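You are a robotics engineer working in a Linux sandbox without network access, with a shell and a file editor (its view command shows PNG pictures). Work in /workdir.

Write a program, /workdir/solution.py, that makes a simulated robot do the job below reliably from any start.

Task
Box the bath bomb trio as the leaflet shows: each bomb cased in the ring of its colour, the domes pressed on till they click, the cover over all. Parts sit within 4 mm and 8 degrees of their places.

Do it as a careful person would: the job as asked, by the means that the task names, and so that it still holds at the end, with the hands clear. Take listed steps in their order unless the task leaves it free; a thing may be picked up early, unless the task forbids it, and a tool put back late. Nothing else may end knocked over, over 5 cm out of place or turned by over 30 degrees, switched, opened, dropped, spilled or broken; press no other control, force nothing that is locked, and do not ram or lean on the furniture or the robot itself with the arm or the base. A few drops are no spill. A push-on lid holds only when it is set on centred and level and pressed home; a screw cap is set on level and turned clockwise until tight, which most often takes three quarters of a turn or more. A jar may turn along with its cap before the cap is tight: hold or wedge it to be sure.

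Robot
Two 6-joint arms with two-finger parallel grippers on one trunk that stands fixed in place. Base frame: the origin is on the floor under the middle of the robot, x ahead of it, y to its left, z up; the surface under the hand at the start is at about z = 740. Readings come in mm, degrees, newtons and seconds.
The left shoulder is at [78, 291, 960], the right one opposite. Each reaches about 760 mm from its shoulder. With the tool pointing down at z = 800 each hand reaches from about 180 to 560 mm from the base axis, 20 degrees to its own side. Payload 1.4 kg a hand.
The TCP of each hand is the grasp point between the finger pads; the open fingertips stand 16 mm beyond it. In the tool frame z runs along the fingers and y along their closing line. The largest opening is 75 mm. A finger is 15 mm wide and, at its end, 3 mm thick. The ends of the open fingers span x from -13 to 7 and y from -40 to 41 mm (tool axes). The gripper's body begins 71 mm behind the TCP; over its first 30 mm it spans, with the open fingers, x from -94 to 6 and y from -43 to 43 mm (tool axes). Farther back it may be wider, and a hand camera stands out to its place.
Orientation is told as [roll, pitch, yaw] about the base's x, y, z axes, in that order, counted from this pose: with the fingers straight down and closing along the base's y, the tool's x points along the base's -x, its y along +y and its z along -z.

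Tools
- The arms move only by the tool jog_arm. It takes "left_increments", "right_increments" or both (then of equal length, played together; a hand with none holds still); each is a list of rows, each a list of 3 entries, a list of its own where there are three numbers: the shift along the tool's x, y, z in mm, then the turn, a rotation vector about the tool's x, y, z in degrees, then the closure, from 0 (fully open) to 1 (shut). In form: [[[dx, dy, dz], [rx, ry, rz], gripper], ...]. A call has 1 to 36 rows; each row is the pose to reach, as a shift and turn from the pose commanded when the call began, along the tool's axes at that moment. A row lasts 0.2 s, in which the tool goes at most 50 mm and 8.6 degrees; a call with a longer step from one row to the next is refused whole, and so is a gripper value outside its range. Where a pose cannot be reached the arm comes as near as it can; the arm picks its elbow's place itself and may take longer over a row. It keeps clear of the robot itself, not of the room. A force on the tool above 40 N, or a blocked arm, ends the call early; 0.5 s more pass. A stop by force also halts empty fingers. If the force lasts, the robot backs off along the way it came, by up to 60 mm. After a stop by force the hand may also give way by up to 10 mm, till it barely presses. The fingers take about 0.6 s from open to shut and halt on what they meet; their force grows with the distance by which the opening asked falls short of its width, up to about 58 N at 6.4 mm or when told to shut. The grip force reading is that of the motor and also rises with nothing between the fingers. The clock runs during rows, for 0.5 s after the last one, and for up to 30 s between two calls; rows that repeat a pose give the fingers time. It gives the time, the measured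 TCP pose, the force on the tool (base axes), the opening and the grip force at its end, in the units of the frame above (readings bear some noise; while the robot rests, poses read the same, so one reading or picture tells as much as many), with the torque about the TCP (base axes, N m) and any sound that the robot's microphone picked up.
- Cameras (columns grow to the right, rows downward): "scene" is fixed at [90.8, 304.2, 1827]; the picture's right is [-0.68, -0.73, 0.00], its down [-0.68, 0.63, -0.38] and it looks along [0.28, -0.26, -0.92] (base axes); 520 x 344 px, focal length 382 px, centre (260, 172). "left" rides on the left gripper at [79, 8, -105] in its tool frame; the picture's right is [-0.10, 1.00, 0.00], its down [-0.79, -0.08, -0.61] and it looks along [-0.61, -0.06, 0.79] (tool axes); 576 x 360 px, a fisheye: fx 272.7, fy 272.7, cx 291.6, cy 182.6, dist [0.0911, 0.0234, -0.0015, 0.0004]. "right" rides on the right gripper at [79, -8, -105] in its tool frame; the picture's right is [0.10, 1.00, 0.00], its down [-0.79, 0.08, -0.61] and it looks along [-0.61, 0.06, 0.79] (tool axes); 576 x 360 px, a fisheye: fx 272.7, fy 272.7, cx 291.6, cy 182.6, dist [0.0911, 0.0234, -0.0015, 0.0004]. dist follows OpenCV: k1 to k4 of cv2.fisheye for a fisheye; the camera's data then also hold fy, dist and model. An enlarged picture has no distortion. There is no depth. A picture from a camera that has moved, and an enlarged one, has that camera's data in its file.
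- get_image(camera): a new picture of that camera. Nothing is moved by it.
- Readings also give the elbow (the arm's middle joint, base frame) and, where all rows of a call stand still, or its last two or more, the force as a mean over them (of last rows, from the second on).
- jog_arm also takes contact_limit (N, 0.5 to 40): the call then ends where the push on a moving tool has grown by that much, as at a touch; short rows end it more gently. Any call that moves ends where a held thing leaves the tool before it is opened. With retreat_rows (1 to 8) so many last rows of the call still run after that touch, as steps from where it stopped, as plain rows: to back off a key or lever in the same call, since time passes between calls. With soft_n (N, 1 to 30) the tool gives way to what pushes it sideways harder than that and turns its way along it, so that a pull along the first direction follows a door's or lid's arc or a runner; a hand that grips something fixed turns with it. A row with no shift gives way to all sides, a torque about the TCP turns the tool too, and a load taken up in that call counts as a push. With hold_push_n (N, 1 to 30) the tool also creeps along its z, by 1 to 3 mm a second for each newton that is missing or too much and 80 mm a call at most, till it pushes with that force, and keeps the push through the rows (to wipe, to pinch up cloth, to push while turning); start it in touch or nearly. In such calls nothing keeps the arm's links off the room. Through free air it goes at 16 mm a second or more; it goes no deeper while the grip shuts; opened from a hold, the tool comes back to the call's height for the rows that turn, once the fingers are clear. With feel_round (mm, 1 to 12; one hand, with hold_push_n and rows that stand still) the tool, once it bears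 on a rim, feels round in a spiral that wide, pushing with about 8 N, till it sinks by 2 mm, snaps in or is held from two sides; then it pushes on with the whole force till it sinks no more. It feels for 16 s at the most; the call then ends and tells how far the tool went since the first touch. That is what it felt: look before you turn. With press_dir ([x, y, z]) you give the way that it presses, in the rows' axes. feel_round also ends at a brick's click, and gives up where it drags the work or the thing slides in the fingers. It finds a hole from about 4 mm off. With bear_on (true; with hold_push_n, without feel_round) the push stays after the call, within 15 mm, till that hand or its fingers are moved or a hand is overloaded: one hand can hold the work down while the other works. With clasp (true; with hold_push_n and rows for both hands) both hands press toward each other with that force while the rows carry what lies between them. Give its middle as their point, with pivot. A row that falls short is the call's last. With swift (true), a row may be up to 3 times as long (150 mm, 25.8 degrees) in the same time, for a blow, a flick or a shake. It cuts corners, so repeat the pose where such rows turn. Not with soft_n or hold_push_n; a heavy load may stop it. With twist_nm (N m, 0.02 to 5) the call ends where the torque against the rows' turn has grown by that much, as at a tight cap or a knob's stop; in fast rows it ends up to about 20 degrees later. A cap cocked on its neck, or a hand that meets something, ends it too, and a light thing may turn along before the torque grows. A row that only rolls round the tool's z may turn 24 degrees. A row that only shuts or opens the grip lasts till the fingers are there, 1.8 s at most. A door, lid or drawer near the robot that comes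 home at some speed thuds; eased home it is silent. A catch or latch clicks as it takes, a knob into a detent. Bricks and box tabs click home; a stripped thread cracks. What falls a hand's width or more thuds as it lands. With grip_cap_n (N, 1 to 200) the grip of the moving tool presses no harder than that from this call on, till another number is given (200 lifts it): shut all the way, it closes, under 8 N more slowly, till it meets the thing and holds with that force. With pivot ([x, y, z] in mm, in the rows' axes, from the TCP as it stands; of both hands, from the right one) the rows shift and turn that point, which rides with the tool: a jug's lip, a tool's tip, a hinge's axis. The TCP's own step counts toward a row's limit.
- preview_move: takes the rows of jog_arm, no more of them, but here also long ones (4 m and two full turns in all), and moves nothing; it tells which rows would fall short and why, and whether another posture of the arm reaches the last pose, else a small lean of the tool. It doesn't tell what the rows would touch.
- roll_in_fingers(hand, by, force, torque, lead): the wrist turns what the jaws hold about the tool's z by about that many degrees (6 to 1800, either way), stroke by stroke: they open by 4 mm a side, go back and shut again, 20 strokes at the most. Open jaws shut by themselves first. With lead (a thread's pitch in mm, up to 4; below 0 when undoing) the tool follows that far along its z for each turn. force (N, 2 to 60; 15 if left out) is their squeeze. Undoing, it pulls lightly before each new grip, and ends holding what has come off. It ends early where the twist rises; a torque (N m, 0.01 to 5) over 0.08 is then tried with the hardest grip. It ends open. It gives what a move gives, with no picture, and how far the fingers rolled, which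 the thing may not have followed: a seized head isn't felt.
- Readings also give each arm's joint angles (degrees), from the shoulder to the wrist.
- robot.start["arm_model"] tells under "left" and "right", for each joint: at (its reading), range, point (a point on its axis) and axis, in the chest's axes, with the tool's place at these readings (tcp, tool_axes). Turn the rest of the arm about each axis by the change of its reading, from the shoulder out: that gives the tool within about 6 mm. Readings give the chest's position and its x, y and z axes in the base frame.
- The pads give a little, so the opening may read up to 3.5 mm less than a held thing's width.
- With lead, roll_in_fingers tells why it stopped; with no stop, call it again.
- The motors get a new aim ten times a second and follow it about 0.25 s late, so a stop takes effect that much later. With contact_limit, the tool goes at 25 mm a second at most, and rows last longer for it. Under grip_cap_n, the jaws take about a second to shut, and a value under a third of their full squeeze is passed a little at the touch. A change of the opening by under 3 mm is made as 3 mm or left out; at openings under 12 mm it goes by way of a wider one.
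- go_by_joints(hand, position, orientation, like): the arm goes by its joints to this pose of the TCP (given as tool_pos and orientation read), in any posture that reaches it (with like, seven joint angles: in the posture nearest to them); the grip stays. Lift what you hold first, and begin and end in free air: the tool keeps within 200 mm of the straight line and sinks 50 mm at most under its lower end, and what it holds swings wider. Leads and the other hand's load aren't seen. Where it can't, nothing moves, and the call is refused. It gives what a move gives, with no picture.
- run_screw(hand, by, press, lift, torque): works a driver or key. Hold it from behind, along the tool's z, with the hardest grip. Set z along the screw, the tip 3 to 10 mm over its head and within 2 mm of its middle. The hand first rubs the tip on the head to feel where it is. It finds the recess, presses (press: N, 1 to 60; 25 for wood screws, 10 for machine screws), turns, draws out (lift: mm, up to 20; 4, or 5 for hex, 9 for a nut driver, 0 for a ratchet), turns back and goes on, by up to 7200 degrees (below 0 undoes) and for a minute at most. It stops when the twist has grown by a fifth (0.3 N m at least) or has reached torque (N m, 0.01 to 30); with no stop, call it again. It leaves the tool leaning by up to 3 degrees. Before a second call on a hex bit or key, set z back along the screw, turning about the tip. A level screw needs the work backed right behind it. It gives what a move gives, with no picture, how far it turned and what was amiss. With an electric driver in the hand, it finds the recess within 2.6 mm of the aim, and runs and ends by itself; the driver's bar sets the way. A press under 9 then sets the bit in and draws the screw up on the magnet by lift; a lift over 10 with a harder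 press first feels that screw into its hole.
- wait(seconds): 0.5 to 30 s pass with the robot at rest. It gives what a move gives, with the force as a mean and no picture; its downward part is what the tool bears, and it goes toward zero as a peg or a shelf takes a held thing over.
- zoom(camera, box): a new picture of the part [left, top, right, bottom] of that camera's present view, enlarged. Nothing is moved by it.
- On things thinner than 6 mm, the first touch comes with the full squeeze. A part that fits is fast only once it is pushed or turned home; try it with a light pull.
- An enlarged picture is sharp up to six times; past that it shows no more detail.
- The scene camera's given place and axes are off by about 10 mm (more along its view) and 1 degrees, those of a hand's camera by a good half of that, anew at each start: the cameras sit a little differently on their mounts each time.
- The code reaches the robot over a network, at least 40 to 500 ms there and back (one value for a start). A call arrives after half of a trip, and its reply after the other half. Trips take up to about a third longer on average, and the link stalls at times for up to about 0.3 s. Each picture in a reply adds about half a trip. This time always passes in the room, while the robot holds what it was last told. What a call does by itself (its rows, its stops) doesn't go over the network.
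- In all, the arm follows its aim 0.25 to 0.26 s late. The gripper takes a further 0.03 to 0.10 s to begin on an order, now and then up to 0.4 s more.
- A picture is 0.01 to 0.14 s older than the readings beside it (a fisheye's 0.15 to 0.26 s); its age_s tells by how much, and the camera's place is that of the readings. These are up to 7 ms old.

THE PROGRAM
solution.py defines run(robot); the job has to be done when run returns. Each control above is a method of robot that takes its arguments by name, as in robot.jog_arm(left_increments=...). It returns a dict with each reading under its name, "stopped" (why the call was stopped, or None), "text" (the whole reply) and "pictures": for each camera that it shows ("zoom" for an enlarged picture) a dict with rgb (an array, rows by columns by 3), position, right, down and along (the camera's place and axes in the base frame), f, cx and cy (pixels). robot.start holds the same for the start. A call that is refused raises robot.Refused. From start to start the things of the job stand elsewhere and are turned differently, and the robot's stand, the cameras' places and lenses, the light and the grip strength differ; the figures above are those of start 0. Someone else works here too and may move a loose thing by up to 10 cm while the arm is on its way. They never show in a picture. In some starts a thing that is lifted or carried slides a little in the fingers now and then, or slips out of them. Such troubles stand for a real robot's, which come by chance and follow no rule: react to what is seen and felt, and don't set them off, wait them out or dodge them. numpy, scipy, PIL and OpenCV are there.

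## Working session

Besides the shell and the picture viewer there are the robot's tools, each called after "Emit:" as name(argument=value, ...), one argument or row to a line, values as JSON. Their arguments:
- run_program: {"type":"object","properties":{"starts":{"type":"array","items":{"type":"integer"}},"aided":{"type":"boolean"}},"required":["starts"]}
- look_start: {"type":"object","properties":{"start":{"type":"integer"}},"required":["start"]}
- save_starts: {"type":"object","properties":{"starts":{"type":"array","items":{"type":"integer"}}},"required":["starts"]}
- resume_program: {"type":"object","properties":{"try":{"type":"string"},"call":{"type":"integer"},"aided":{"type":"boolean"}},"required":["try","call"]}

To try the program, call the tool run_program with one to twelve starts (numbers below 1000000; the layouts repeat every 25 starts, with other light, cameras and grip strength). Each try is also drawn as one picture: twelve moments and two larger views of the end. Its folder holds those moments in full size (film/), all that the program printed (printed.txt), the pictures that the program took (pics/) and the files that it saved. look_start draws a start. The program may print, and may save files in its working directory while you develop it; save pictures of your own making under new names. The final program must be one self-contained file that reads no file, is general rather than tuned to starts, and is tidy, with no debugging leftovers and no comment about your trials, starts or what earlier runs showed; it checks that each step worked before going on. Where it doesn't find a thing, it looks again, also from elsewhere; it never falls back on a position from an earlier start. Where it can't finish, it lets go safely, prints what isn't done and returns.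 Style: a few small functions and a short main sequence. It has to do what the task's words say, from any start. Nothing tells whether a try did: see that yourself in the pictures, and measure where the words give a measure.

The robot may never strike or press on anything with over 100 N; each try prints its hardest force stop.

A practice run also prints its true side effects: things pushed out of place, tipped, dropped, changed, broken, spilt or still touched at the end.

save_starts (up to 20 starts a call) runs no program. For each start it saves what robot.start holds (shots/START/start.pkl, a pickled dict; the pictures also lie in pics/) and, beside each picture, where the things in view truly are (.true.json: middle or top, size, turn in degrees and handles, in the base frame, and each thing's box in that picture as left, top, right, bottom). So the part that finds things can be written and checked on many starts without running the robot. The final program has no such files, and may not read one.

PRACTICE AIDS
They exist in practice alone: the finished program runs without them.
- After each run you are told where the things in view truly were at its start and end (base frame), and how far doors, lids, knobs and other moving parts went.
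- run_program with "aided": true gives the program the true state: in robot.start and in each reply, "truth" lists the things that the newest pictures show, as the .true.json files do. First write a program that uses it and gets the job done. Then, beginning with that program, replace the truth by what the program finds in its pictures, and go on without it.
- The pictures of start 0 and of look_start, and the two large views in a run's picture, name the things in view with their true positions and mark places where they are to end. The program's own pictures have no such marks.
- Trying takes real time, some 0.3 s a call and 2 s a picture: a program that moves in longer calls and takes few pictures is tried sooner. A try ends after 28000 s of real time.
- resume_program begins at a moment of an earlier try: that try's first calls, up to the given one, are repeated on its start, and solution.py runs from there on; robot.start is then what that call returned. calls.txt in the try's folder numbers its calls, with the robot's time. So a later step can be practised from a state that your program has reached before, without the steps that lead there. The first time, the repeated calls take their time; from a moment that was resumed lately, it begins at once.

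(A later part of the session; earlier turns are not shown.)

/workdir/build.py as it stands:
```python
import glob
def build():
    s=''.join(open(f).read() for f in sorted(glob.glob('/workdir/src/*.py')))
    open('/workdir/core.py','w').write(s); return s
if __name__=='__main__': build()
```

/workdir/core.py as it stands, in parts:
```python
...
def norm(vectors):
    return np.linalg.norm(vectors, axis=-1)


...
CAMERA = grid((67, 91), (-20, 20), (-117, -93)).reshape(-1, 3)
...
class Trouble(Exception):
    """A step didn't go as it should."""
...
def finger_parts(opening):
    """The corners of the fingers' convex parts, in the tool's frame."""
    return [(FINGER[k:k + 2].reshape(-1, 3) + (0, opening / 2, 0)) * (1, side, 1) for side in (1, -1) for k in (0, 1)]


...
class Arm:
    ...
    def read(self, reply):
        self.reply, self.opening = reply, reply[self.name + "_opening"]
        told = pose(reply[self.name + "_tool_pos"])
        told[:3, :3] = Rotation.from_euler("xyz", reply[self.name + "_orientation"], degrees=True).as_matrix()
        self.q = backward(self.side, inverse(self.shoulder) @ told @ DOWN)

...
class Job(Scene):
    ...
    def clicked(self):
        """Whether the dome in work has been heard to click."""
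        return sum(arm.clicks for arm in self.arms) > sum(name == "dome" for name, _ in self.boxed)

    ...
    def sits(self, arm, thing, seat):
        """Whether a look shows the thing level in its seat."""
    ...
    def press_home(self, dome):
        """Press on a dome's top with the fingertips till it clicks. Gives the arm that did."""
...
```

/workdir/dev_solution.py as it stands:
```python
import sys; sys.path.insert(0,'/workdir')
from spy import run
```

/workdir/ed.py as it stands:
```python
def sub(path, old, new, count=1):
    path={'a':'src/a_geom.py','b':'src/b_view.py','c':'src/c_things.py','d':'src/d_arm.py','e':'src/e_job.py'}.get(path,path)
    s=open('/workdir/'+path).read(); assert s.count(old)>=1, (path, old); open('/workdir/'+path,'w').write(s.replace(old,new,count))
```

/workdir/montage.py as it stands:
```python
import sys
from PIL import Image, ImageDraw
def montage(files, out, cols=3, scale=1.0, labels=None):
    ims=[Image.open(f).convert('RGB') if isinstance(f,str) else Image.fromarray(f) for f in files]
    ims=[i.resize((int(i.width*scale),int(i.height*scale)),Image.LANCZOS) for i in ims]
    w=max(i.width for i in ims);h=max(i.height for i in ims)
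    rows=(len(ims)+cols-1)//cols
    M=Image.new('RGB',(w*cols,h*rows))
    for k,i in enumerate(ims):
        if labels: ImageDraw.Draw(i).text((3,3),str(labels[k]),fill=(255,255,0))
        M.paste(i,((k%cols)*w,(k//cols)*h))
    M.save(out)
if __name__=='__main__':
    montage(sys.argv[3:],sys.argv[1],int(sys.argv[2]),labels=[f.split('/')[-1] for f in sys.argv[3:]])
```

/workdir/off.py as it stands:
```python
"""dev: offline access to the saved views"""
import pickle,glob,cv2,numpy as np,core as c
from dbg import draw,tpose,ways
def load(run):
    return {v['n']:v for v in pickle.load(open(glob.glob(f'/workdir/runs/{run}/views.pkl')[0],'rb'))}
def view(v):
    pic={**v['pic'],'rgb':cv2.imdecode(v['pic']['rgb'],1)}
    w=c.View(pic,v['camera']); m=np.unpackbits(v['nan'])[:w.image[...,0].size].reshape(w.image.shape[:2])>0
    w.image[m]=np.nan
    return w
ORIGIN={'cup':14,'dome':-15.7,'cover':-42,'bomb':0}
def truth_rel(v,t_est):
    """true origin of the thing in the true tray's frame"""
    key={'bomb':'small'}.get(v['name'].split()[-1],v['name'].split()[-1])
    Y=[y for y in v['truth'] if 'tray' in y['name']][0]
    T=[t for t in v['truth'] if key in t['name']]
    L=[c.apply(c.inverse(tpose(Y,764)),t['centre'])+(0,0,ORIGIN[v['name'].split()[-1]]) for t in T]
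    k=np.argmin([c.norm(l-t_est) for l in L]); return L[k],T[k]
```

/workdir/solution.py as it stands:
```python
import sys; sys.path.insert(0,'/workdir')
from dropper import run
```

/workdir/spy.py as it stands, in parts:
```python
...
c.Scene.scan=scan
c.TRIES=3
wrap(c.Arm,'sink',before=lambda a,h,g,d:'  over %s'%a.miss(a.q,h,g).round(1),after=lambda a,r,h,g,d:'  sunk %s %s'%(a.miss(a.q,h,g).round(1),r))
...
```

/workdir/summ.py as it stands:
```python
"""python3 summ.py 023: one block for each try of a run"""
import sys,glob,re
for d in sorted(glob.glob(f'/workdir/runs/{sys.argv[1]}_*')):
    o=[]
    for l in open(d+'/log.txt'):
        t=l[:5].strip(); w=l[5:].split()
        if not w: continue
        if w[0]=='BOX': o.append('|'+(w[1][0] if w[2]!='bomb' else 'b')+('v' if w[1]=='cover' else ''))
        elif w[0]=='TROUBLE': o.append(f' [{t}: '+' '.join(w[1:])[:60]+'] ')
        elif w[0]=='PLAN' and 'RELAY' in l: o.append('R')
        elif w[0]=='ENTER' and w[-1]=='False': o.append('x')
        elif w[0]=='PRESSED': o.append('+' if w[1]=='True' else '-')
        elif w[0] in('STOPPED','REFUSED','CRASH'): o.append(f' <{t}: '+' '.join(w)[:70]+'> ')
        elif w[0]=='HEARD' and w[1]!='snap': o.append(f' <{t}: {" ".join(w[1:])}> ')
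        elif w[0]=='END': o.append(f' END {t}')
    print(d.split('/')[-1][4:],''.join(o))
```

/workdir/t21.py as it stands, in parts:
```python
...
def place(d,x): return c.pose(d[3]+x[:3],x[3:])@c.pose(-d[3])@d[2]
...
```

View /workdir/runs/035_start28/film.png

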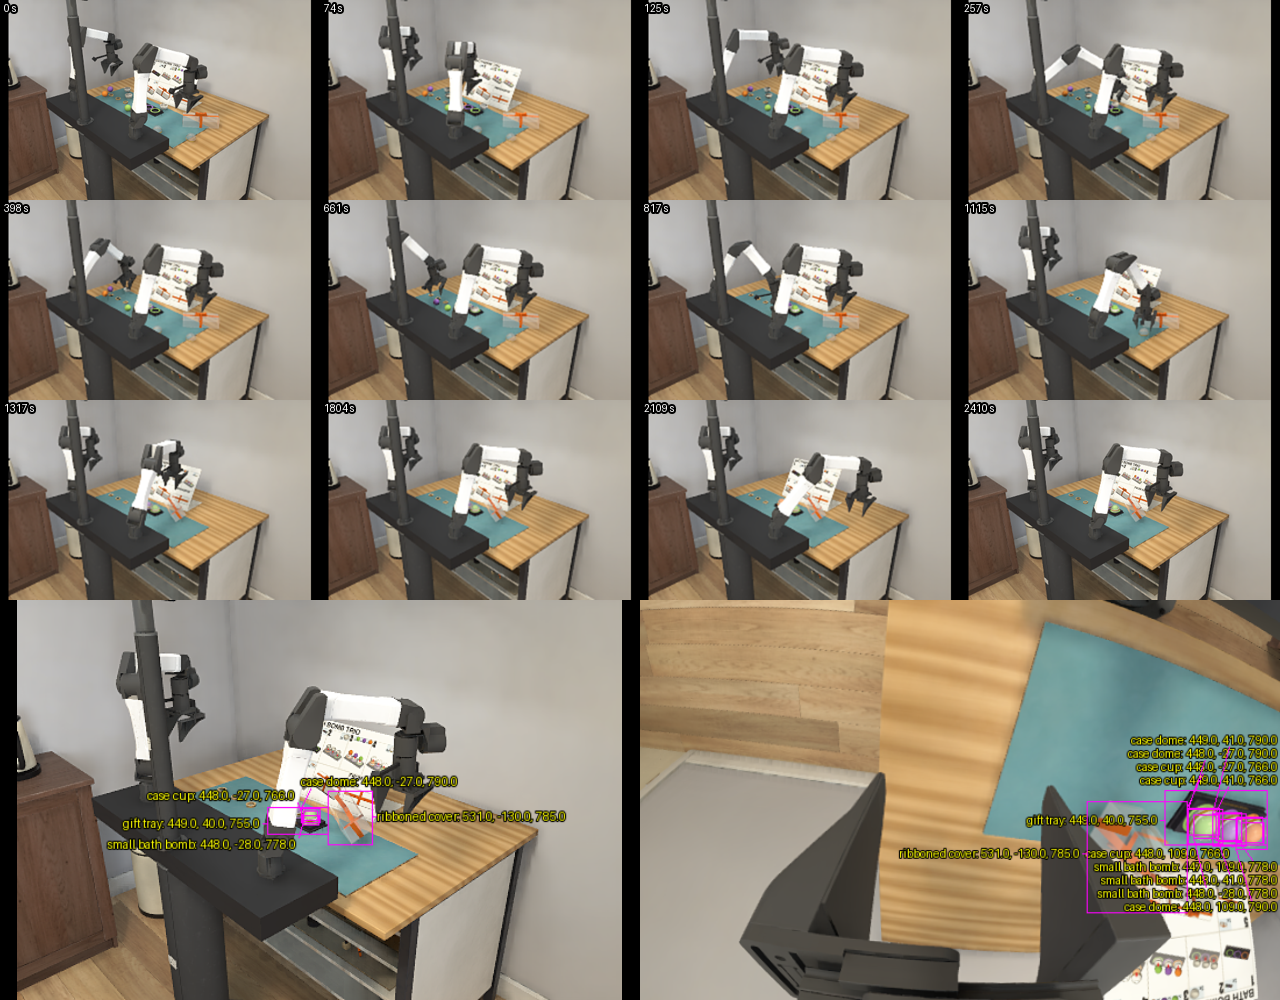

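```bash
cd /workdir && awk 'length>120{print FILENAME": "FNR": "length}' src/*.py; python3 -m pyflakes core.py 2>&1 | head; python3 - <<'EOF'
import ast,re,collections
s=open('/workdir/core.py').read(); t=ast.parse(s)
names=set()
for n in ast.walk(t):
    if isinstance(n,(ast.FunctionDef,ast.ClassDef)): names.add(n.name)
for n in t.body:
    if isinstance(n,ast.Assign):
        for x in ast.walk(n.targets[0]):
            if isinstance(x,ast.Name): names.add(x.id)
    if isinstance(n,(ast.Import,ast.ImportFrom)):
        for a in n.names: names.add(a.asname or a.name)
print([n for n in names if len(re.findall(r'\b'+n+r'\b',s))<2])
print(sorted(((n.end_lineno-n.lineno+1,n.name) for n in ast.walk(t) if isinstance(n,ast.FunctionDef)),reverse=True)[:12])
EOF
```

```text
src/d_arm.py: 32: 123
src/e_job.py: 272: 121
src/e_job.py: 442: 122
src/e_job.py: 449: 125
python3.13: No module named pyflakes
['run']
[(30, 'find_mount'), (24, 'stances'), (22, 'take'), (21, 'calibrate'), (20, 'fit'), (20, 'edges'), (19, 'spot_tray'), (17, 'settle'), (17, 'locate'), (17, 'backward'), (16, 'calibrate'), (15, 'recover')]
```

```bash
cd /workdir && python3 - <<'EOF'
from ed import sub
sub('d','''    return np.concatenate([CAMERA, *(np.linspace(part[:4], part[4:], 6).reshape(-1, 3) for part in finger_parts(opening))])
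''','''    fingers = [np.linspace(part[:4], part[4:], 6).reshape(-1, 3) for part in finger_parts(opening)]
    return np.concatenate([CAMERA, *fingers])
''')
sub('e','''                    cost += (name == "cover") * (max(lean - 20, 0) / 10) ** 2 + self.failures * self.chance.uniform(0, 3)
''','''                    cost += (name == "cover") * (max(lean - 20, 0) / 10) ** 2
                    cost += self.failures * self.chance.uniform(0, 3)    # another go tries another way
''')
sub('e','''        ways = {thing: norm(thing.place[:3, 3] - (self.tray @ seat)[:3, 3]) for thing in self.loose if thing.name == name}
''','''        goal = (self.tray @ seat)[:3, 3]
        ways = {thing: norm(thing.place[:3, 3] - goal) for thing in self.loose if thing.name == name}
''')
sub('e','''        if name == "dome" and not self.clicked() and not (self.sits(self.press_home(thing), thing, seat) and self.clicked()):
            raise Trouble("the dome isn't home")
''','''        if name == "dome" and not self.clicked():
            if not (self.sits(self.press_home(thing), thing, seat) and self.clicked()):
                raise Trouble("the dome isn't home")
''')
EOF
python3 build.py && awk 'length>120' core.py; cp dev_solution.py solution.py; sed -i 's/^c.TRIES=3/c.TRIES=5/' spy.py
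```

```text
(no output)
```

Emit:
run_program(
  starts=[100,101,102,103,105,107,108,110,111,112],
  aided=true,
)

```text
start 100: the program ran to its end; ended at 755 s after 551 calls; force stops 0; side effects: none; picture: runs/036_start100/film.png
truly, at the start (base frame, mm): gift tray middle [363.0, -28.0, 755.0], turned -154.0 degrees; case cup middle [295.0, 159.0, 760.0], turned 153.0 degrees; small bath bomb middle [576.0, 327.0, 762.0], turned 104.0 degrees; case cup middle [345.0, 434.0, 757.0], turned 153.0 degrees; small bath bomb middle [444.0, 347.0, 768.0], turned 59.0 degrees; case cup middle [309.0, 319.0, 760.0], turned 38.0 degrees; small bath bomb middle [399.0, 180.0, 772.0], turned -90.0 degrees; ribboned cover middle [552.0, -366.0, 788.0], turned -170.0 degrees; case dome middle [327.0, -163.0, 762.0], turned 105.0 degrees; case dome middle [307.0, -260.0, 762.0], turned 80.0 degrees; case dome middle [352.0, -363.0, 762.0], turned 115.0 degrees; bath bomb board middle [399.0, -10.0, 747.0], turned -90.0 degrees; bath bomb leaflet middle [697.0, 21.0, 873.0], turned -85.0 degrees
truly, at the end (base frame, mm): gift tray middle [362.0, -28.0, 755.0], turned -155.0 degrees; case cup middle [423.0, 1.0, 766.0], turned 156.0 degrees; small bath bomb middle [422.0, 2.0, 778.0], turned 91.0 degrees; case cup middle [300.0, -57.0, 766.0], turned 8.0 degrees; small bath bomb middle [360.0, -27.0, 778.0], turned 44.0 degrees; case cup middle [360.0, -27.0, 766.0], turned -4.0 degrees; small bath bomb middle [299.0, -57.0, 778.0], turned -84.0 degrees; ribboned cover middle [361.0, -28.0, 794.0], turned -154.0 degrees; case dome middle [423.0, 1.0, 790.0], turned 117.0 degrees; case dome middle [360.0, -27.0, 790.0], turned 83.0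 degrees; case dome middle [300.0, -57.0, 790.0], turned 174.0 degrees

start 101: the program ran to its end; ended at 825 s after 603 calls; force stops 0; side effects: none; picture: runs/036_start101/film.png
truly, at the start (base frame, mm): gift tray middle [426.0, -1.0, 755.0], turned -176.0 degrees; case cup middle [451.0, -110.0, 760.0], turned -75.0 degrees; small bath bomb middle [456.0, 333.0, 768.0], turned -164.0 degrees; case cup middle [579.0, 445.0, 754.0], turned -132.0 degrees; small bath bomb middle [289.0, 365.0, 768.0], turned -170.0 degrees; case cup middle [404.0, 454.0, 760.0], turned 167.0 degrees; small bath bomb middle [350.0, 214.0, 768.0], turned 22.0 degrees; ribboned cover middle [567.0, -314.0, 787.0], turned 110.0 degrees; case dome middle [342.0, -122.0, 762.0], turned 95.0 degrees; case dome middle [350.0, -240.0, 762.0], turned 116.0 degrees; case dome middle [411.0, -400.0, 761.0], turned -127.0 degrees; bath bomb board middle [399.0, 40.0, 747.0], turned -90.0 degrees
truly, at the end (base frame, mm): gift tray middle [424.0, 0.0, 755.0], turned -176.0 degrees; case cup middle [491.0, 4.0, 766.0], turned -67.0 degrees; small bath bomb middle [491.0, 3.0, 778.0], turned 157.0 degrees; case cup middle [356.0, -5.0, 766.0], turned -169.0 degrees; small bath bomb middle [423.0, 0.0, 778.0], turned 125.0 degrees; case cup middle [422.0, -1.0, 766.0], turned 127.0 degrees; small bath bomb middle [356.0, -5.0, 778.0], turned 3.0 degrees; ribboned cover middle [423.0, 0.0, 794.0], turned -176.0 degrees; case dome middle [491.0, 4.0, 790.0], turned 97.0 degrees; case dome middle [422.0, -1.0, 790.0], turned 129.0 degrees; case dome middle [356.0, -5.0, 790.0], turned -95.0 degrees

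start 102: the program ran to its end; ended at 950 s after 666 calls; force stops 0; side effects: none; picture: runs/036_start102/film.png
truly, at the start (base frame, mm): gift tray middle [541.0, -5.0, 755.0], turned 88.0 degrees; case cup middle [418.0, 27.0, 760.0], turned 97.0 degrees; small bath bomb middle [401.0, 295.0, 768.0], turned 116.0 degrees; case cup middle [431.0, 394.0, 760.0], turned -4.0 degrees; small bath bomb middle [518.0, 443.0, 762.0], turned -114.0 degrees; case cup middle [564.0, 332.0, 760.0], turned -166.0 degrees; small bath bomb middle [450.0, 143.0, 768.0], turned 108.0 degrees; ribboned cover middle [645.0, -320.0, 788.0], turned -2.0 degrees; case dome middle [555.0, -178.0, 762.0], turned 53.0 degrees; case dome middle [409.0, -298.0, 762.0], turned 145.0 degrees; case dome middle [580.0, -430.0, 762.0], turned 116.0 degrees
truly, at the end (base frame, mm): gift tray middle [541.0, -5.0, 755.0], turned 88.0 degrees; case cup middle [537.0, -73.0, 766.0], turned 81.0 degrees; small bath bomb middle [537.0, -72.0, 778.0], turned 59.0 degrees; case cup middle [542.0, 63.0, 766.0], turned -89.0 degrees; small bath bomb middle [539.0, -4.0, 778.0], turned 163.0 degrees; case cup middle [539.0, -4.0, 766.0], turned 119.0 degrees; small bath bomb middle [541.0, 63.0, 778.0], turned 71.0 degrees; ribboned cover middle [541.0, -5.0, 794.0], turned -92.0 degrees; case dome middle [537.0, -73.0, 790.0], turned 95.0 degrees; case dome middle [539.0, -4.0, 790.0], turned -149.0 degrees; case dome middle [542.0, 63.0, 790.0], turned 166.0 degrees
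cup, purple ring: the cup isn't seen where it should be

start 103: the program ran to its end; ended at 889 s after 577 calls; force stops 0; side effects: none; picture: runs/036_start103/film.png
truly, at the start (base frame, mm): gift tray middle [449.0, 40.0, 755.0], turned -90.0 degrees; case cup middle [532.0, -25.0, 760.0], turned -86.0 degrees; small bath bomb middle [356.0, 425.0, 768.0], turned -1.0 degrees; case cup middle [470.0, 284.0, 760.0], turned -137.0 degrees; small bath bomb middle [447.0, 487.0, 762.0], turned 93.0 degrees; case cup middle [540.0, 389.0, 760.0], turned -95.0 degrees; small bath bomb middle [333.0, 118.0, 768.0], turned -135.0 degrees; ribboned cover middle [542.0, -334.0, 788.0], turned -48.0 degrees; case dome middle [318.0, 15.0, 762.0], turned 58.0 degrees; case dome middle [379.0, -399.0, 761.0], turned -154.0 degrees; case dome middle [296.0, -207.0, 762.0], turned 53.0 degrees; bath bomb board middle [399.0, 40.0, 747.0], turned -90.0 degrees; bath bomb leaflet middle [698.0, 63.0, 873.0], turned -84.0 degrees
truly, at the end (base frame, mm): gift tray middle [448.0, 40.0, 755.0], turned -90.0 degrees; case cup middle [447.0, 108.0, 766.0], turned -54.0 degrees; small bath bomb middle [447.0, 108.0, 778.0], turned -80.0 degrees; case cup middle [447.0, 40.0, 766.0], turned 163.0 degrees; small bath bomb middle [447.0, 39.0, 778.0], turned 6.0 degrees; case cup middle [447.0, -28.0, 766.0], turned -177.0 degrees; small bath bomb middle [447.0, -29.0, 778.0], turned -145.0 degrees; ribboned cover middle [448.0, 40.0, 794.0], turned 90.0 degrees; case dome middle [447.0, 108.0, 790.0], turned 36.0 degrees; case dome middle [447.0, -28.0, 790.0], turned -68.0 degrees; case dome middle [447.0, 40.0, 790.0], turned 66.0 degrees

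start 105: the program ran to its end; ended at 940 s after 645 calls; force stops 0; side effects: none; picture: runs/036_start105/film.png
truly, at the start (base frame, mm): gift tray middle [539.0, -88.0, 755.0], turned -90.0 degrees; case cup middle [447.0, -182.0, 760.0], turned -144.0 degrees; small bath bomb middle [573.0, 268.0, 768.0], turned -141.0 degrees; case cup middle [679.0, 249.0, 754.0], turned -167.0 degrees; small bath bomb middle [394.0, 298.0, 768.0], turned 24.0 degrees; case cup middle [486.0, 401.0, 754.0], turned -55.0 degrees; small bath bomb middle [445.0, 16.0, 768.0], turned -170.0 degrees; ribboned cover middle [629.0, -433.0, 788.0], turned -72.0 degrees; case dome middle [473.0, -278.0, 762.0], turned -90.0 degrees; case dome middle [395.0, -366.0, 762.0], turned -131.0 degrees; case dome middle [446.0, -463.0, 762.0], turned -76.0 degrees; bath bomb board middle [489.0, -88.0, 747.0], turned -90.0 degrees
truly, at the end (base frame, mm): gift tray middle [539.0, -88.0, 755.0], turned -90.0 degrees; case cup middle [539.0, -20.0, 766.0], turned -131.0 degrees; small bath bomb middle [539.0, -20.0, 778.0], turned 173.0 degrees; case cup middle [538.0, -89.0, 766.0], turned 175.0 degrees; small bath bomb middle [537.0, -89.0, 778.0], turned -5.0 degrees; case cup middle [538.0, -156.0, 766.0], turned -95.0 degrees; small bath bomb middle [538.0, -156.0, 778.0], turned -154.0 degrees; ribboned cover middle [539.0, -88.0, 794.0], turned -90.0 degrees; case dome middle [539.0, -20.0, 790.0], turned -37.0 degrees; case dome middle [538.0, -89.0, 790.0], turned -51.0 degrees; case dome middle [538.0, -156.0, 790.0], turned 13.0 degrees

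start 107: the program ran to its end; ended at 1072 s after 673 calls; force stops 0; side effects: none; picture: runs/036_start107/film.png
truly, at the start (base frame, mm): gift tray middle [497.0, -106.0, 755.0], turned -89.0 degrees; case cup middle [361.0, -90.0, 760.0], turned -121.0 degrees; small bath bomb middle [567.0, 218.0, 768.0], turned -152.0 degrees; case cup middle [330.0, 166.0, 760.0], turned 68.0 degrees; small bath bomb middle [344.0, 254.0, 768.0], turned -115.0 degrees; case cup middle [624.0, 330.0, 754.0], turned 158.0 degrees; small bath bomb middle [396.0, 91.0, 768.0], turned -179.0 degrees; ribboned cover middle [589.0, -465.0, 788.0], turned -48.0 degrees; case dome middle [376.0, -218.0, 762.0], turned -124.0 degrees; case dome middle [338.0, -377.0, 762.0], turned 58.0 degrees; case dome middle [392.0, -473.0, 762.0], turned 27.0 degrees; bath bomb board middle [447.0, -107.0, 747.0], turned -89.0 degrees; bath bomb leaflet middle [740.0, -98.0, 873.0], turned -92.0 degrees
truly, at the end (base frame, mm): gift tray middle [495.0, -107.0, 755.0], turned -89.0 degrees; case cup middle [493.0, -39.0, 766.0], turned -127.0 degrees; small bath bomb middle [494.0, -40.0, 778.0], turned 159.0 degrees; case cup middle [494.0, -108.0, 766.0], turned 84.0 degrees; small bath bomb middle [493.0, -108.0, 778.0], turned -145.0 degrees; case cup middle [495.0, -175.0, 766.0], turned 142.0 degrees; small bath bomb middle [495.0, -174.0, 778.0], turned -169.0 degrees; ribboned cover middle [495.0, -107.0, 794.0], turned 91.0 degrees; case dome middle [493.0, -39.0, 790.0], turned -77.0 degrees; case dome middle [494.0, -108.0, 790.0], turned 145.0 degrees; case dome middle [495.0, -175.0, 790.0], turned 133.0 degrees; bath bomb board middle [447.0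, -107.0, 747.0], turned -89.0 degrees

start 108: the program ran to its end; ended at 883 s after 562 calls; force stops 0; side effects: none; picture: runs/036_start108/film.png
truly, at the start (base frame, mm): gift tray middle [343.0, 85.0, 755.0], turned 178.0 degrees; case cup middle [543.0, 201.0, 760.0], turned -79.0 degrees; small bath bomb middle [361.0, 357.0, 768.0], turned -47.0 degrees; case cup middle [452.0, 362.0, 760.0], turned -150.0 degrees; small bath bomb middle [408.0, 509.0, 768.0], turned -11.0 degrees; case cup middle [322.0, 494.0, 760.0], turned 70.0 degrees; small bath bomb middle [361.0, 177.0, 768.0], turned 138.0 degrees; ribboned cover middle [490.0, -192.0, 788.0], turned -91.0 degrees; case dome middle [530.0, 20.0, 762.0], turned -82.0 degrees; case dome middle [318.0, -173.0, 762.0], turned -99.0 degrees; case dome middle [313.0, -283.0, 762.0], turned 179.0 degrees; bath bomb board middle [398.0, 94.0, 747.0], turned -91.0 degrees; bath bomb leaflet middle [737.0, 117.0, 873.0], turned -88.0 degrees
truly, at the end (base frame, mm): gift tray middle [342.0, 85.0, 755.0], turned 178.0 degrees; case cup middle [409.0, 83.0, 766.0], turned -100.0 degrees; small bath bomb middle [408.0, 83.0, 778.0], turned -79.0 degrees; case cup middle [341.0, 87.0, 766.0], turned 178.0 degrees; small bath bomb middle [341.0, 88.0, 778.0], turned -78.0 degrees; case cup middle [273.0, 88.0, 766.0], turned 17.0 degrees; small bath bomb middle [272.0, 89.0, 778.0], turned 129.0 degrees; ribboned cover middle [342.0, 86.0, 794.0], turned 178.0 degrees; case dome middle [409.0, 83.0, 790.0], turned -84.0 degrees; case dome middle [341.0, 87.0, 790.0], turned -60.0 degrees; case dome middle [273.0, 88.0, 790.0], turned -79.0 degrees

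start 110: the program ran to its end; ended at 1070 s after 663 calls; force stops 0; side effects: none; picture: runs/036_start110/film.png
truly, at the start (base frame, mm): gift tray middle [477.0, 59.0, 755.0], turned -16.0 degrees; case cup middle [507.0, 179.0, 760.0], turned -140.0 degrees; small bath bomb middle [338.0, 328.0, 768.0], turned -93.0 degrees; case cup middle [624.0, 363.0, 757.0], turned -62.0 degrees; small bath bomb middle [359.0, 403.0, 768.0], turned 150.0 degrees; case cup middle [531.0, 466.0, 760.0], turned 75.0 degrees; small bath bomb middle [386.0, 198.0, 768.0], turned -83.0 degrees; ribboned cover middle [526.0, -275.0, 788.0], turned 85.0 degrees; case dome middle [374.0, -89.0, 762.0], turned -132.0 degrees; case dome middle [344.0, -349.0, 762.0], turned -85.0 degrees; case dome middle [401.0, -245.0, 762.0], turned -46.0 degrees; bath bomb board middle [447.0, 63.0, 747.0], turned -91.0 degrees
truly, at the end (base frame, mm): gift tray middle [476.0, 60.0, 755.0], turned -16.0 degrees; case cup middle [409.0, 80.0, 766.0], turned -158.0 degrees; small bath bomb middle [409.0, 80.0, 778.0], turned -132.0 degrees; case cup middle [475.0, 61.0, 766.0], turned -99.0 degrees; small bath bomb middle [475.0, 61.0, 778.0], turned 107.0 degrees; case cup middle [540.0, 42.0, 766.0], turned 25.0 degrees; small bath bomb middle [540.0, 43.0, 778.0], turned -96.0 degrees; ribboned cover middle [477.0, 61.0, 794.0], turned -16.0 degrees; case dome middle [409.0, 80.0, 790.0], turned -113.0 degrees; case dome middle [540.0, 42.0, 790.0], turned -25.0 degrees; case dome middle [475.0, 61.0, 790.0], turned -3.0 degrees
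dome, purple ring: the dome isn't seen where it should be
dome, purple ring: the dome isn't seen where it should be

start 111: the program ran to its end; ended at 1143 s after 665 calls; force stops 0; side effects: none; picture: runs/036_start111/film.png
truly, at the start (base frame, mm): gift tray middle [485.0, 70.0, 755.0], turned 11.0 degrees; case cup middle [614.0, 239.0, 760.0], turned 115.0 degrees; small bath bomb middle [553.0, 364.0, 768.0], turned -50.0 degrees; case cup middle [414.0, 422.0, 760.0], turned 36.0 degrees; small bath bomb middle [679.0, 327.0, 762.0], turned -39.0 degrees; case cup middle [522.0, 481.0, 757.0], turned -45.0 degrees; small bath bomb middle [686.0, 128.0, 762.0], turned -100.0 degrees; ribboned cover middle [644.0, -298.0, 788.0], turned 5.0 degrees; case dome middle [429.0, -116.0, 762.0], turned -67.0 degrees; case dome middle [393.0, -292.0, 762.0], turned -110.0 degrees; case dome middle [447.0, -383.0, 762.0], turned -168.0 degrees; bath bomb board middle [499.0, 40.0, 747.0], turned -90.0 degrees
truly, at the end (base frame, mm): gift tray middle [485.0, 70.0, 755.0], turned 11.0 degrees; case cup middle [417.0, 57.0, 766.0], turned 86.0 degrees; small bath bomb middle [416.0, 57.0, 778.0], turned -78.0 degrees; case cup middle [484.0, 71.0, 766.0], turned 41.0 degrees; small bath bomb middle [484.0, 71.0, 778.0], turned -58.0 degrees; case cup middle [551.0, 82.0, 766.0], turned -92.0 degrees; small bath bomb middle [550.0, 82.0, 778.0], turned -93.0 degrees; ribboned cover middle [484.0, 71.0, 794.0], turned 11.0 degrees; case dome middle [417.0, 57.0, 790.0], turned -62.0 degrees; case dome middle [484.0, 71.0, 790.0], turned -69.0 degrees; case dome middle [551.0, 82.0, 790.0], turned -102.0 degrees
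cup, purple ring: the cup isn't seen where it should be

start 112: the program ran to its end; ended at 1267 s after 735 calls; force stops 0; side effects: none; picture: runs/036_start112/film.png
truly, at the start (base frame, mm): gift tray middle [549.0, 40.0, 755.0], turned -90.0 degrees; case cup middle [411.0, 232.0, 760.0], turned 67.0 degrees; small bath bomb middle [677.0, 406.0, 762.0], turned -13.0 degrees; case cup middle [431.0, 444.0, 760.0], turned -85.0 degrees; small bath bomb middle [416.0, 330.0, 768.0], turned -87.0 degrees; case cup middle [597.0, 499.0, 754.0], turned 101.0 degrees; small bath bomb middle [448.0, 124.0, 768.0], turned -129.0 degrees; ribboned cover middle [594.0, -245.0, 788.0], turned -90.0 degrees; case dome middle [420.0, -23.0, 762.0], turned -89.0 degrees; case dome middle [497.0, -253.0, 762.0], turned 105.0 degrees; case dome middle [464.0, -340.0, 762.0], turned -25.0 degrees
truly, at the end (base frame, mm): gift tray middle [548.0, 41.0, 755.0], turned -90.0 degrees; case cup middle [548.0, 108.0, 766.0], turned 58.0 degrees; small bath bomb middle [547.0, 108.0, 778.0], turned -76.0 degrees; case cup middle [547.0, 41.0, 766.0], turned -165.0 degrees; small bath bomb middle [547.0, 42.0, 778.0], turned -156.0 degrees; case cup middle [548.0, -27.0, 766.0], turned 15.0 degrees; small bath bomb middle [548.0, -28.0, 778.0], turned -160.0 degrees; ribboned cover middle [547.0, 40.0, 794.0], turned -90.0 degrees; case dome middle [548.0, 108.0, 790.0], turned -115.0 degrees; case dome middle [547.0, 41.0, 790.0], turned 120.0 degrees; case dome middle [548.0, -27.0, 790.0], turned 42.0 degrees
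```

```bash
cd /workdir; python3 summ.py 036; grep -h "TEXT\|STOPPED\|REFUSED" runs/036_*/log.txt | cut -c1-170 | sort | uniq -c | sort -rn | head -12; grep -n -B6 -A3 TROUBLE runs/036_start110/log.txt | cut -c1-160
```

```text
start100 |c|c|c|b|b|b|d+|d+|d+|cv END 754
start101 |c|c|c|b|b|b|d+|d+|d+|cv END 824
start102 |c|c [254: the cup isn't seen where it should be] |c|c|b|b|b|d+|d+|d+|cvR END 950
start103 |c|c|c|b|b|b|d+|d+|d+|cv END 888
start105 |c|cR|cR|b|bR|b|d+|d+|d+|cv END 940
start107 |c|c|cR|b|b|b|d+|d+|d+|cv END 1072
start108 |c|c|c|b|b|b|d+|d+|d+|cv END 882
start110 |c|cR|c|b|b|b|d+|d [649: the dome isn't seen where it should be] |dR [697: the dome isn't seen where it should be] |d+|d+|cvR END 1069
start111 |c|c [294: the cup isn't seen where it should be] |c|c|b|b|b|d+|d+|dR+|cv END 1142
start112 |c|c|c|b|b|b|dx+|dR+|d+|cvR END 1266
      4   11    TEXT taken
      4    3    TEXT right joints allow a turn about the tool's z of: [160.0, -80.0]
      3    9    TEXT left joints allow a turn about the tool's z of: [100.0, -150.0]
      3    5    TEXT right joints allow a turn about the tool's z of: [160.0, -80.0]
      2   14    TEXT taken
      2   13    TEXT taken
      2   12    TEXT left joints allow a turn about the tool's z of: [100.0, -150.0]
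      2   11    TEXT left joints allow a turn about the tool's z of: [100.0, -150.0]
      1    9    TEXT taken
      1    7    TEXT left joints allow a turn about the tool's z of: [100.0, -150.0]
      1    6    TEXT right joints allow a turn about the tool's z of: [160.0, -80.0]
      1    6    TEXT left joints allow a turn about the tool's z of: [130.0, -110.0]
246- 634    144 meas_dome 0.58 (410.4 79.6 774.1|0.6 -0.5) d(0.3 0.1 -1.4)  T(410, 80, 790) t0 rel(-69.0 1.0)
247- 634    145 read_tray 1.00 (477.2 61.7 763.8|0.1 -0.1|-14.4) d(-0.1 -0.6 -0.2)  T(476, 60, 755) t0 y-16
248- 634  SEAT dome (-1.2 0.7 -0.9|0.6 -0.3) True
249- 634 BOX dome purple call 416 cpu 45 drag [[[0.3, 0.2], [-0.0, -0.5], [0.1, 0.1]], [[0.0, 0.0], [0.0, 0.0], [0.0, 0.0]]]
250- 634  PLAN r r353 lean25 swing0 c0.7 w57 -> r r552 lean25 swing-30 c1.5 w57 
251- 649    146 meas_dome 0.06 (391.3 -222.2 725.3|-2.2 -1.4) d(-14.3 26.0 -18.7)  T(385, -176, 762) t0
252: 649  TROUBLE the dome isn't seen where it should be
253- 668    147 read_tray 1.00 (476.4 61.9 763.5|0.2 -0.5|-14.4) d(0.4 -0.0 -0.5)  T(476, 60, 755) t0 y-16
254- 668 BOX dome purple call 432 cpu 46 drag [[[0.3, 0.2], [-0.0, -0.5], [0.1, 0.1]], [[0.0, 0.0], [0.0, 0.0], [0.0, 0.0]]]
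255- 679    148 iden_dome 0.64 (410.2 81.3 775.4|0.3 -0.9) d(-1.9 1.9 0.4)  T(410, 80, 790) t0 rel(-69.0 1.0)
--
264- 679    157 iden_dome 0.78 (390.9 -175.3 749.3|0.6 1.5) d(-2.0 -3.1 3.3)  T(385, -176, 762) t0
265- 679    158 iden_cup 0.54 (410.2 80.7 781.8|0.1 -0.8) d(-4.2 -18.1 7.8)  T(410, 80, 766) t0 rel(-69.0 1.0)
266- 679    159 iden_dome 0.62 (423.7 121.7 737.5|2.1 5.9) d(-2.8 -14.3 -8.5)  T(410, 80, 790) t0 rel(-69.0 1.0)
267- 679  LOOSE dom[ 354 -349] cov[ 533 -269] dom[ 391 -175] dom[424 122]
268- 679  PLAN l r405 lean20 swing-27 c15.6 w57 -> l r530 lean20 swing-15 c0.3 w57 RELAY (450.0 -60.0 746.0|0.0 0.0|-57.7)
269- 697    160 meas_dome 0.09 (423.9 120.6 736.0|0.8 6.7) d(0.9 -0.3 -1.6)  T(410, 80, 790) t0 rel(-69.0 1.0)
270: 697  TROUBLE the dome isn't seen where it should be
271- 710    161 read_tray 0.99 (476.7 62.3 764.1|0.3 -0.5|-14.3) d(6.0 -1.0 -8.9)  T(476, 60, 755) t0 y-16
272- 710 BOX dome purple call 453 cpu 52 drag [[[0.3, 0.2], [-0.0, -0.5], [0.1, 0.1]], [[0.0, 0.0], [0.0, 0.0], [0.0, 0.0]]]
273- 710  PLAN l r579 lean25 swing-14 c1.6 w57 -> l r480 lean25 swing0 c3.2 w57 
```

```bash
cd /workdir && cat > marg.py <<'EOF'
import sys,glob,re,collections,numpy as np
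D=collections.defaultdict(list); F=[]; SE=collections.defaultdict(list)
for d in sorted(x for r in sys.argv[1:] for x in glob.glob(f'runs/{r}_*')):
    L=open(d+'/log.txt').read().split('\n'); step=''; f=None
    for i,l in enumerate(L):
        w=l[5:].split()
        if not w: continue
        if w[0]=='BOX': step=w[1] if w[2]!='bomb' else 'bomb'
        if w[0].isdigit() and w[1].startswith('meas'):
            name=re.sub('orange|purple|green','',w[1][5:]); held=' op' in l; sits='SEAT' in ''.join(L[i+1:i+3])
            D[name,'held' if held else 'sits' if sits else 'loose'].append((float(w[2]),d[-3:],w[0]))
        if w[0].isdigit() and w[1]=='read_tray' and step: D['tray',step].append((float(w[2]),d[-3:],w[0]))
        if w[0]=='f': f=int(w[1])
        if w[0]=='PRESSED': F.append((f,w[1]))
        if w[0]=='SEAT':
            v=np.array(re.findall(r'-?\d+\.\d',l),float); SE[w[1] if w[2]!='bomb' else 'bomb'].append((round(np.linalg.norm(v[:3]),1),round(np.linalg.norm(v[3:5]),1),d[-3:]))
for k in sorted(D): v=sorted(D[k]); print(k,len(v),'median',v[len(v)//2][0],v[:5])
print(collections.Counter(F))
for k,v in SE.items(): print(k,sorted(v)[-3:],sorted(v,key=lambda x:x[1])[-3:])
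EOF
python3 marg.py 036
```

```text
('bomb', 'held') 143 median 1.0 [(0.6, '102', '126'), (0.68, '102', '128'), (0.68, '102', '130'), (0.68, '107', '112'), (0.7, '102', '141')]
('bomb', 'loose') 99 median 1.0 [(0.8, '111', '190'), (0.82, '100', '88'), (0.83, '100', '89'), (0.84, '100', '115'), (0.84, '112', '103')]
('bomb', 'sits') 30 median 0.84 [(0.49, '108', '123'), (0.75, '111', '188'), (0.77, '108', '97'), (0.79, '103', '108'), (0.8, '100', '100')]
('cover', 'held') 78 median 0.82 [(0.72, '101', '193'), (0.72, '101', '195'), (0.72, '101', '197'), (0.72, '101', '205'), (0.73, '101', '192')]
('cover', 'loose') 45 median 0.89 [(0.71, '102', '226'), (0.71, '102', '227'), (0.72, '101', '191'), (0.74, '112', '234'), (0.75, '101', '189')]
('cover', 'sits') 10 median 0.92 [(0.82, '101', '207'), (0.84, '100', '201'), (0.91, '112', '249'), (0.92, '105', '222'), (0.92, '108', '209')]
('cup', 'held') 163 median 0.89 [(0.64, '102', '97'), (0.65, '102', '99'), (0.66, '102', '107'), (0.67, '105', '67'), (0.7, '102', '113')]
('cup', 'loose') 111 median 0.92 [(0.07, '111', '91'), (0.29, '102', '77'), (0.81, '105', '65'), (0.81, '105', '66'), (0.81, '112', '87')]
('cup', 'sits') 30 median 0.95 [(0.89, '102', '117'), (0.9, '101', '52'), (0.9, '107', '52'), (0.9, '107', '66'), (0.91, '107', '86')]
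('dome', 'held') 170 median 0.79 [(0.6, '102', '217'), (0.61, '102', '215'), (0.67, '102', '196'), (0.67, '102', '198'), (0.67, '110', '187')]
('dome', 'loose') 151 median 0.79 [(0.06, '110', '146'), (0.09, '110', '160'), (0.49, '108', '142'), (0.53, '103', '151'), (0.55, '100', '143')]
('dome', 'sits') 60 median 0.75 [(0.53, '108', '143'), (0.55, '107', '154'), (0.57, '111', '223'), (0.58, '100', '144'), (0.58, '110', '144')]
('tray', 'bomb') 172 median 1.0 [(0.74, '112', '145'), (0.77, '102', '123'), (0.79, '110', '88'), (0.82, '103', '97'), (0.85, '100', '106')]
('tray', 'cover') 75 median 0.84 [(0.16, '112', '248'), (0.18, '112', '250'), (0.26, '112', '244'), (0.26, '112', '246'), (0.32, '101', '206')]
('tray', 'cup') 161 median 1.0 [(0.87, '108', '81'), (0.88, '108', '79'), (0.88, '108', '83'), (0.9, '108', '77'), (0.9, '108', '85')]
('tray', 'dome') 230 median 1.0 [(0.66, '101', '173'), (0.77, '112', '159'), (0.78, '103', '179'), (0.78, '107', '162'), (0.78, '111', '207')]
Counter({(17, 'True'): 20, (21, 'True'): 10})
cup [(np.float64(1.4), np.float64(0.1), '100'), (np.float64(1.4), np.float64(0.1), '103'), (np.float64(1.6), np.float64(0.2), '108')] [(np.float64(0.9), np.float64(0.1), '112'), (np.float64(1.6), np.float64(0.2), '108'), (np.float64(1.0), np.float64(0.3), '108')]
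bomb [(np.float64(3.3), np.float64(0.6), '112'), (np.float64(3.3), np.float64(0.8), '111'), (np.float64(4.9), np.float64(0.5), '108')] [(np.float64(1.6), np.float64(0.9), '103'), (np.float64(2.8), np.float64(0.9), '112'), (np.float64(1.7), np.float64(1.0), '107')]
dome [(np.float64(2.2), np.float64(0.3), '107'), (np.float64(2.5), np.float64(1.1), '102'), (np.float64(2.6), np.float64(0.6), '103')] [(np.float64(0.8), np.float64(1.6), '100'), (np.float64(1.1), np.float64(1.6), '101'), (np.float64(1.3), np.float64(1.8), '100')]
cover [(np.float64(2.1), np.float64(0.0), '102'), (np.float64(2.1), np.float64(0.1), '107'), (np.float64(2.6), np.float64(0.5), '101')] [(np.float64(1.3), np.float64(0.6), '103'), (np.float64(0.2), np.float64(0.6), '105'), (np.float64(0.8), np.float64(0.6), '108')]
```

```bash
cd /workdir && cat diag.py | head -30; python3 diag.py 036_start108 141,142,143,123 4; grep -n " 14[0-3] meas\| 123 meas" runs/036_start108/log.txt | cut -c1-150
```

```text
"""python3 diag.py run n,n,.. [cols scale]: refit saved views, edge points green (good), yellow (weak), red (off)"""
from off import *
from montage import montage
import sys
V=load(sys.argv[1]); F=[];Ls=[]
for n in map(int,sys.argv[2].split(',')):
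    v=V[n]; w=view(v); ol=(c.veiled_tray_outline if len(sys.argv)>5 else c.tray_outline) if v['name']=='tray' else c.KINDS[v['name']].outline
    fr=c.BOX if v['name']=='tray' else c.KINDS[v['name']].freedom
    g,P=c.locate(w,ol,v['guess'],fr,v['spread'])
    C,col=c.traced(w,ol,P); way,s,_=w.edges(C,col,1)
    im=draw(w,[],P,1)
    for p,a,b in zip(w.project(C[:,0]),way,s):
        if np.isfinite(b): cv2.circle(im,tuple(int(round(x)) for x in p),1,(255,255,0) if b<=.4 else (0,255,0) if abs(a)<.45 else (255,0,0),-1)
    cv2.imwrite(f'v/x{len(F)}.png',im[::-1,::-1,::-1]); F.append(f'v/x{len(F)}.png'); Ls.append('%d %s %.2f'%(n,v['name'],g))
montage(F,'v/a.png',cols=int(sys.argv[3]) if len(sys.argv)>3 else 3,scale=float(sys.argv[4]) if len(sys.argv)>4 else .8,labels=Ls)
186: 451    123 meas_greenbomb 0.49 (267.1 86.2 774.0|0.5 -0.5) d(4.2 -0.0 -15.3)  T(274, 89, 778) t11 rel(69.1 -1.6)
222: 528    140 meas_dome 0.61 (400.1 83.6 774.8|0.0 -0.0) d(0.9 0.8 -0.5)  T(409, 83, 791) t0 rel(-67.0 -0.3)
225: 531    142 meas_dome 0.49 (398.9 83.4 775.3|0.5 -0.3) d(-1.2 -0.5 0.6)  T(409, 83, 791) t0 rel(-67.0 -0.3)
235: 556    143 meas_dome 0.53 (399.8 83.9 773.7|1.5 -0.4) d(0.5 0.9 -1.6)  T(409, 83, 790) t0 rel(-67.0 -0.3)
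```

```bash
cd /workdir && python3 diag.py 036_start108 140,142,143,123,163,164 3 0.9
```

```text
(no output)
```

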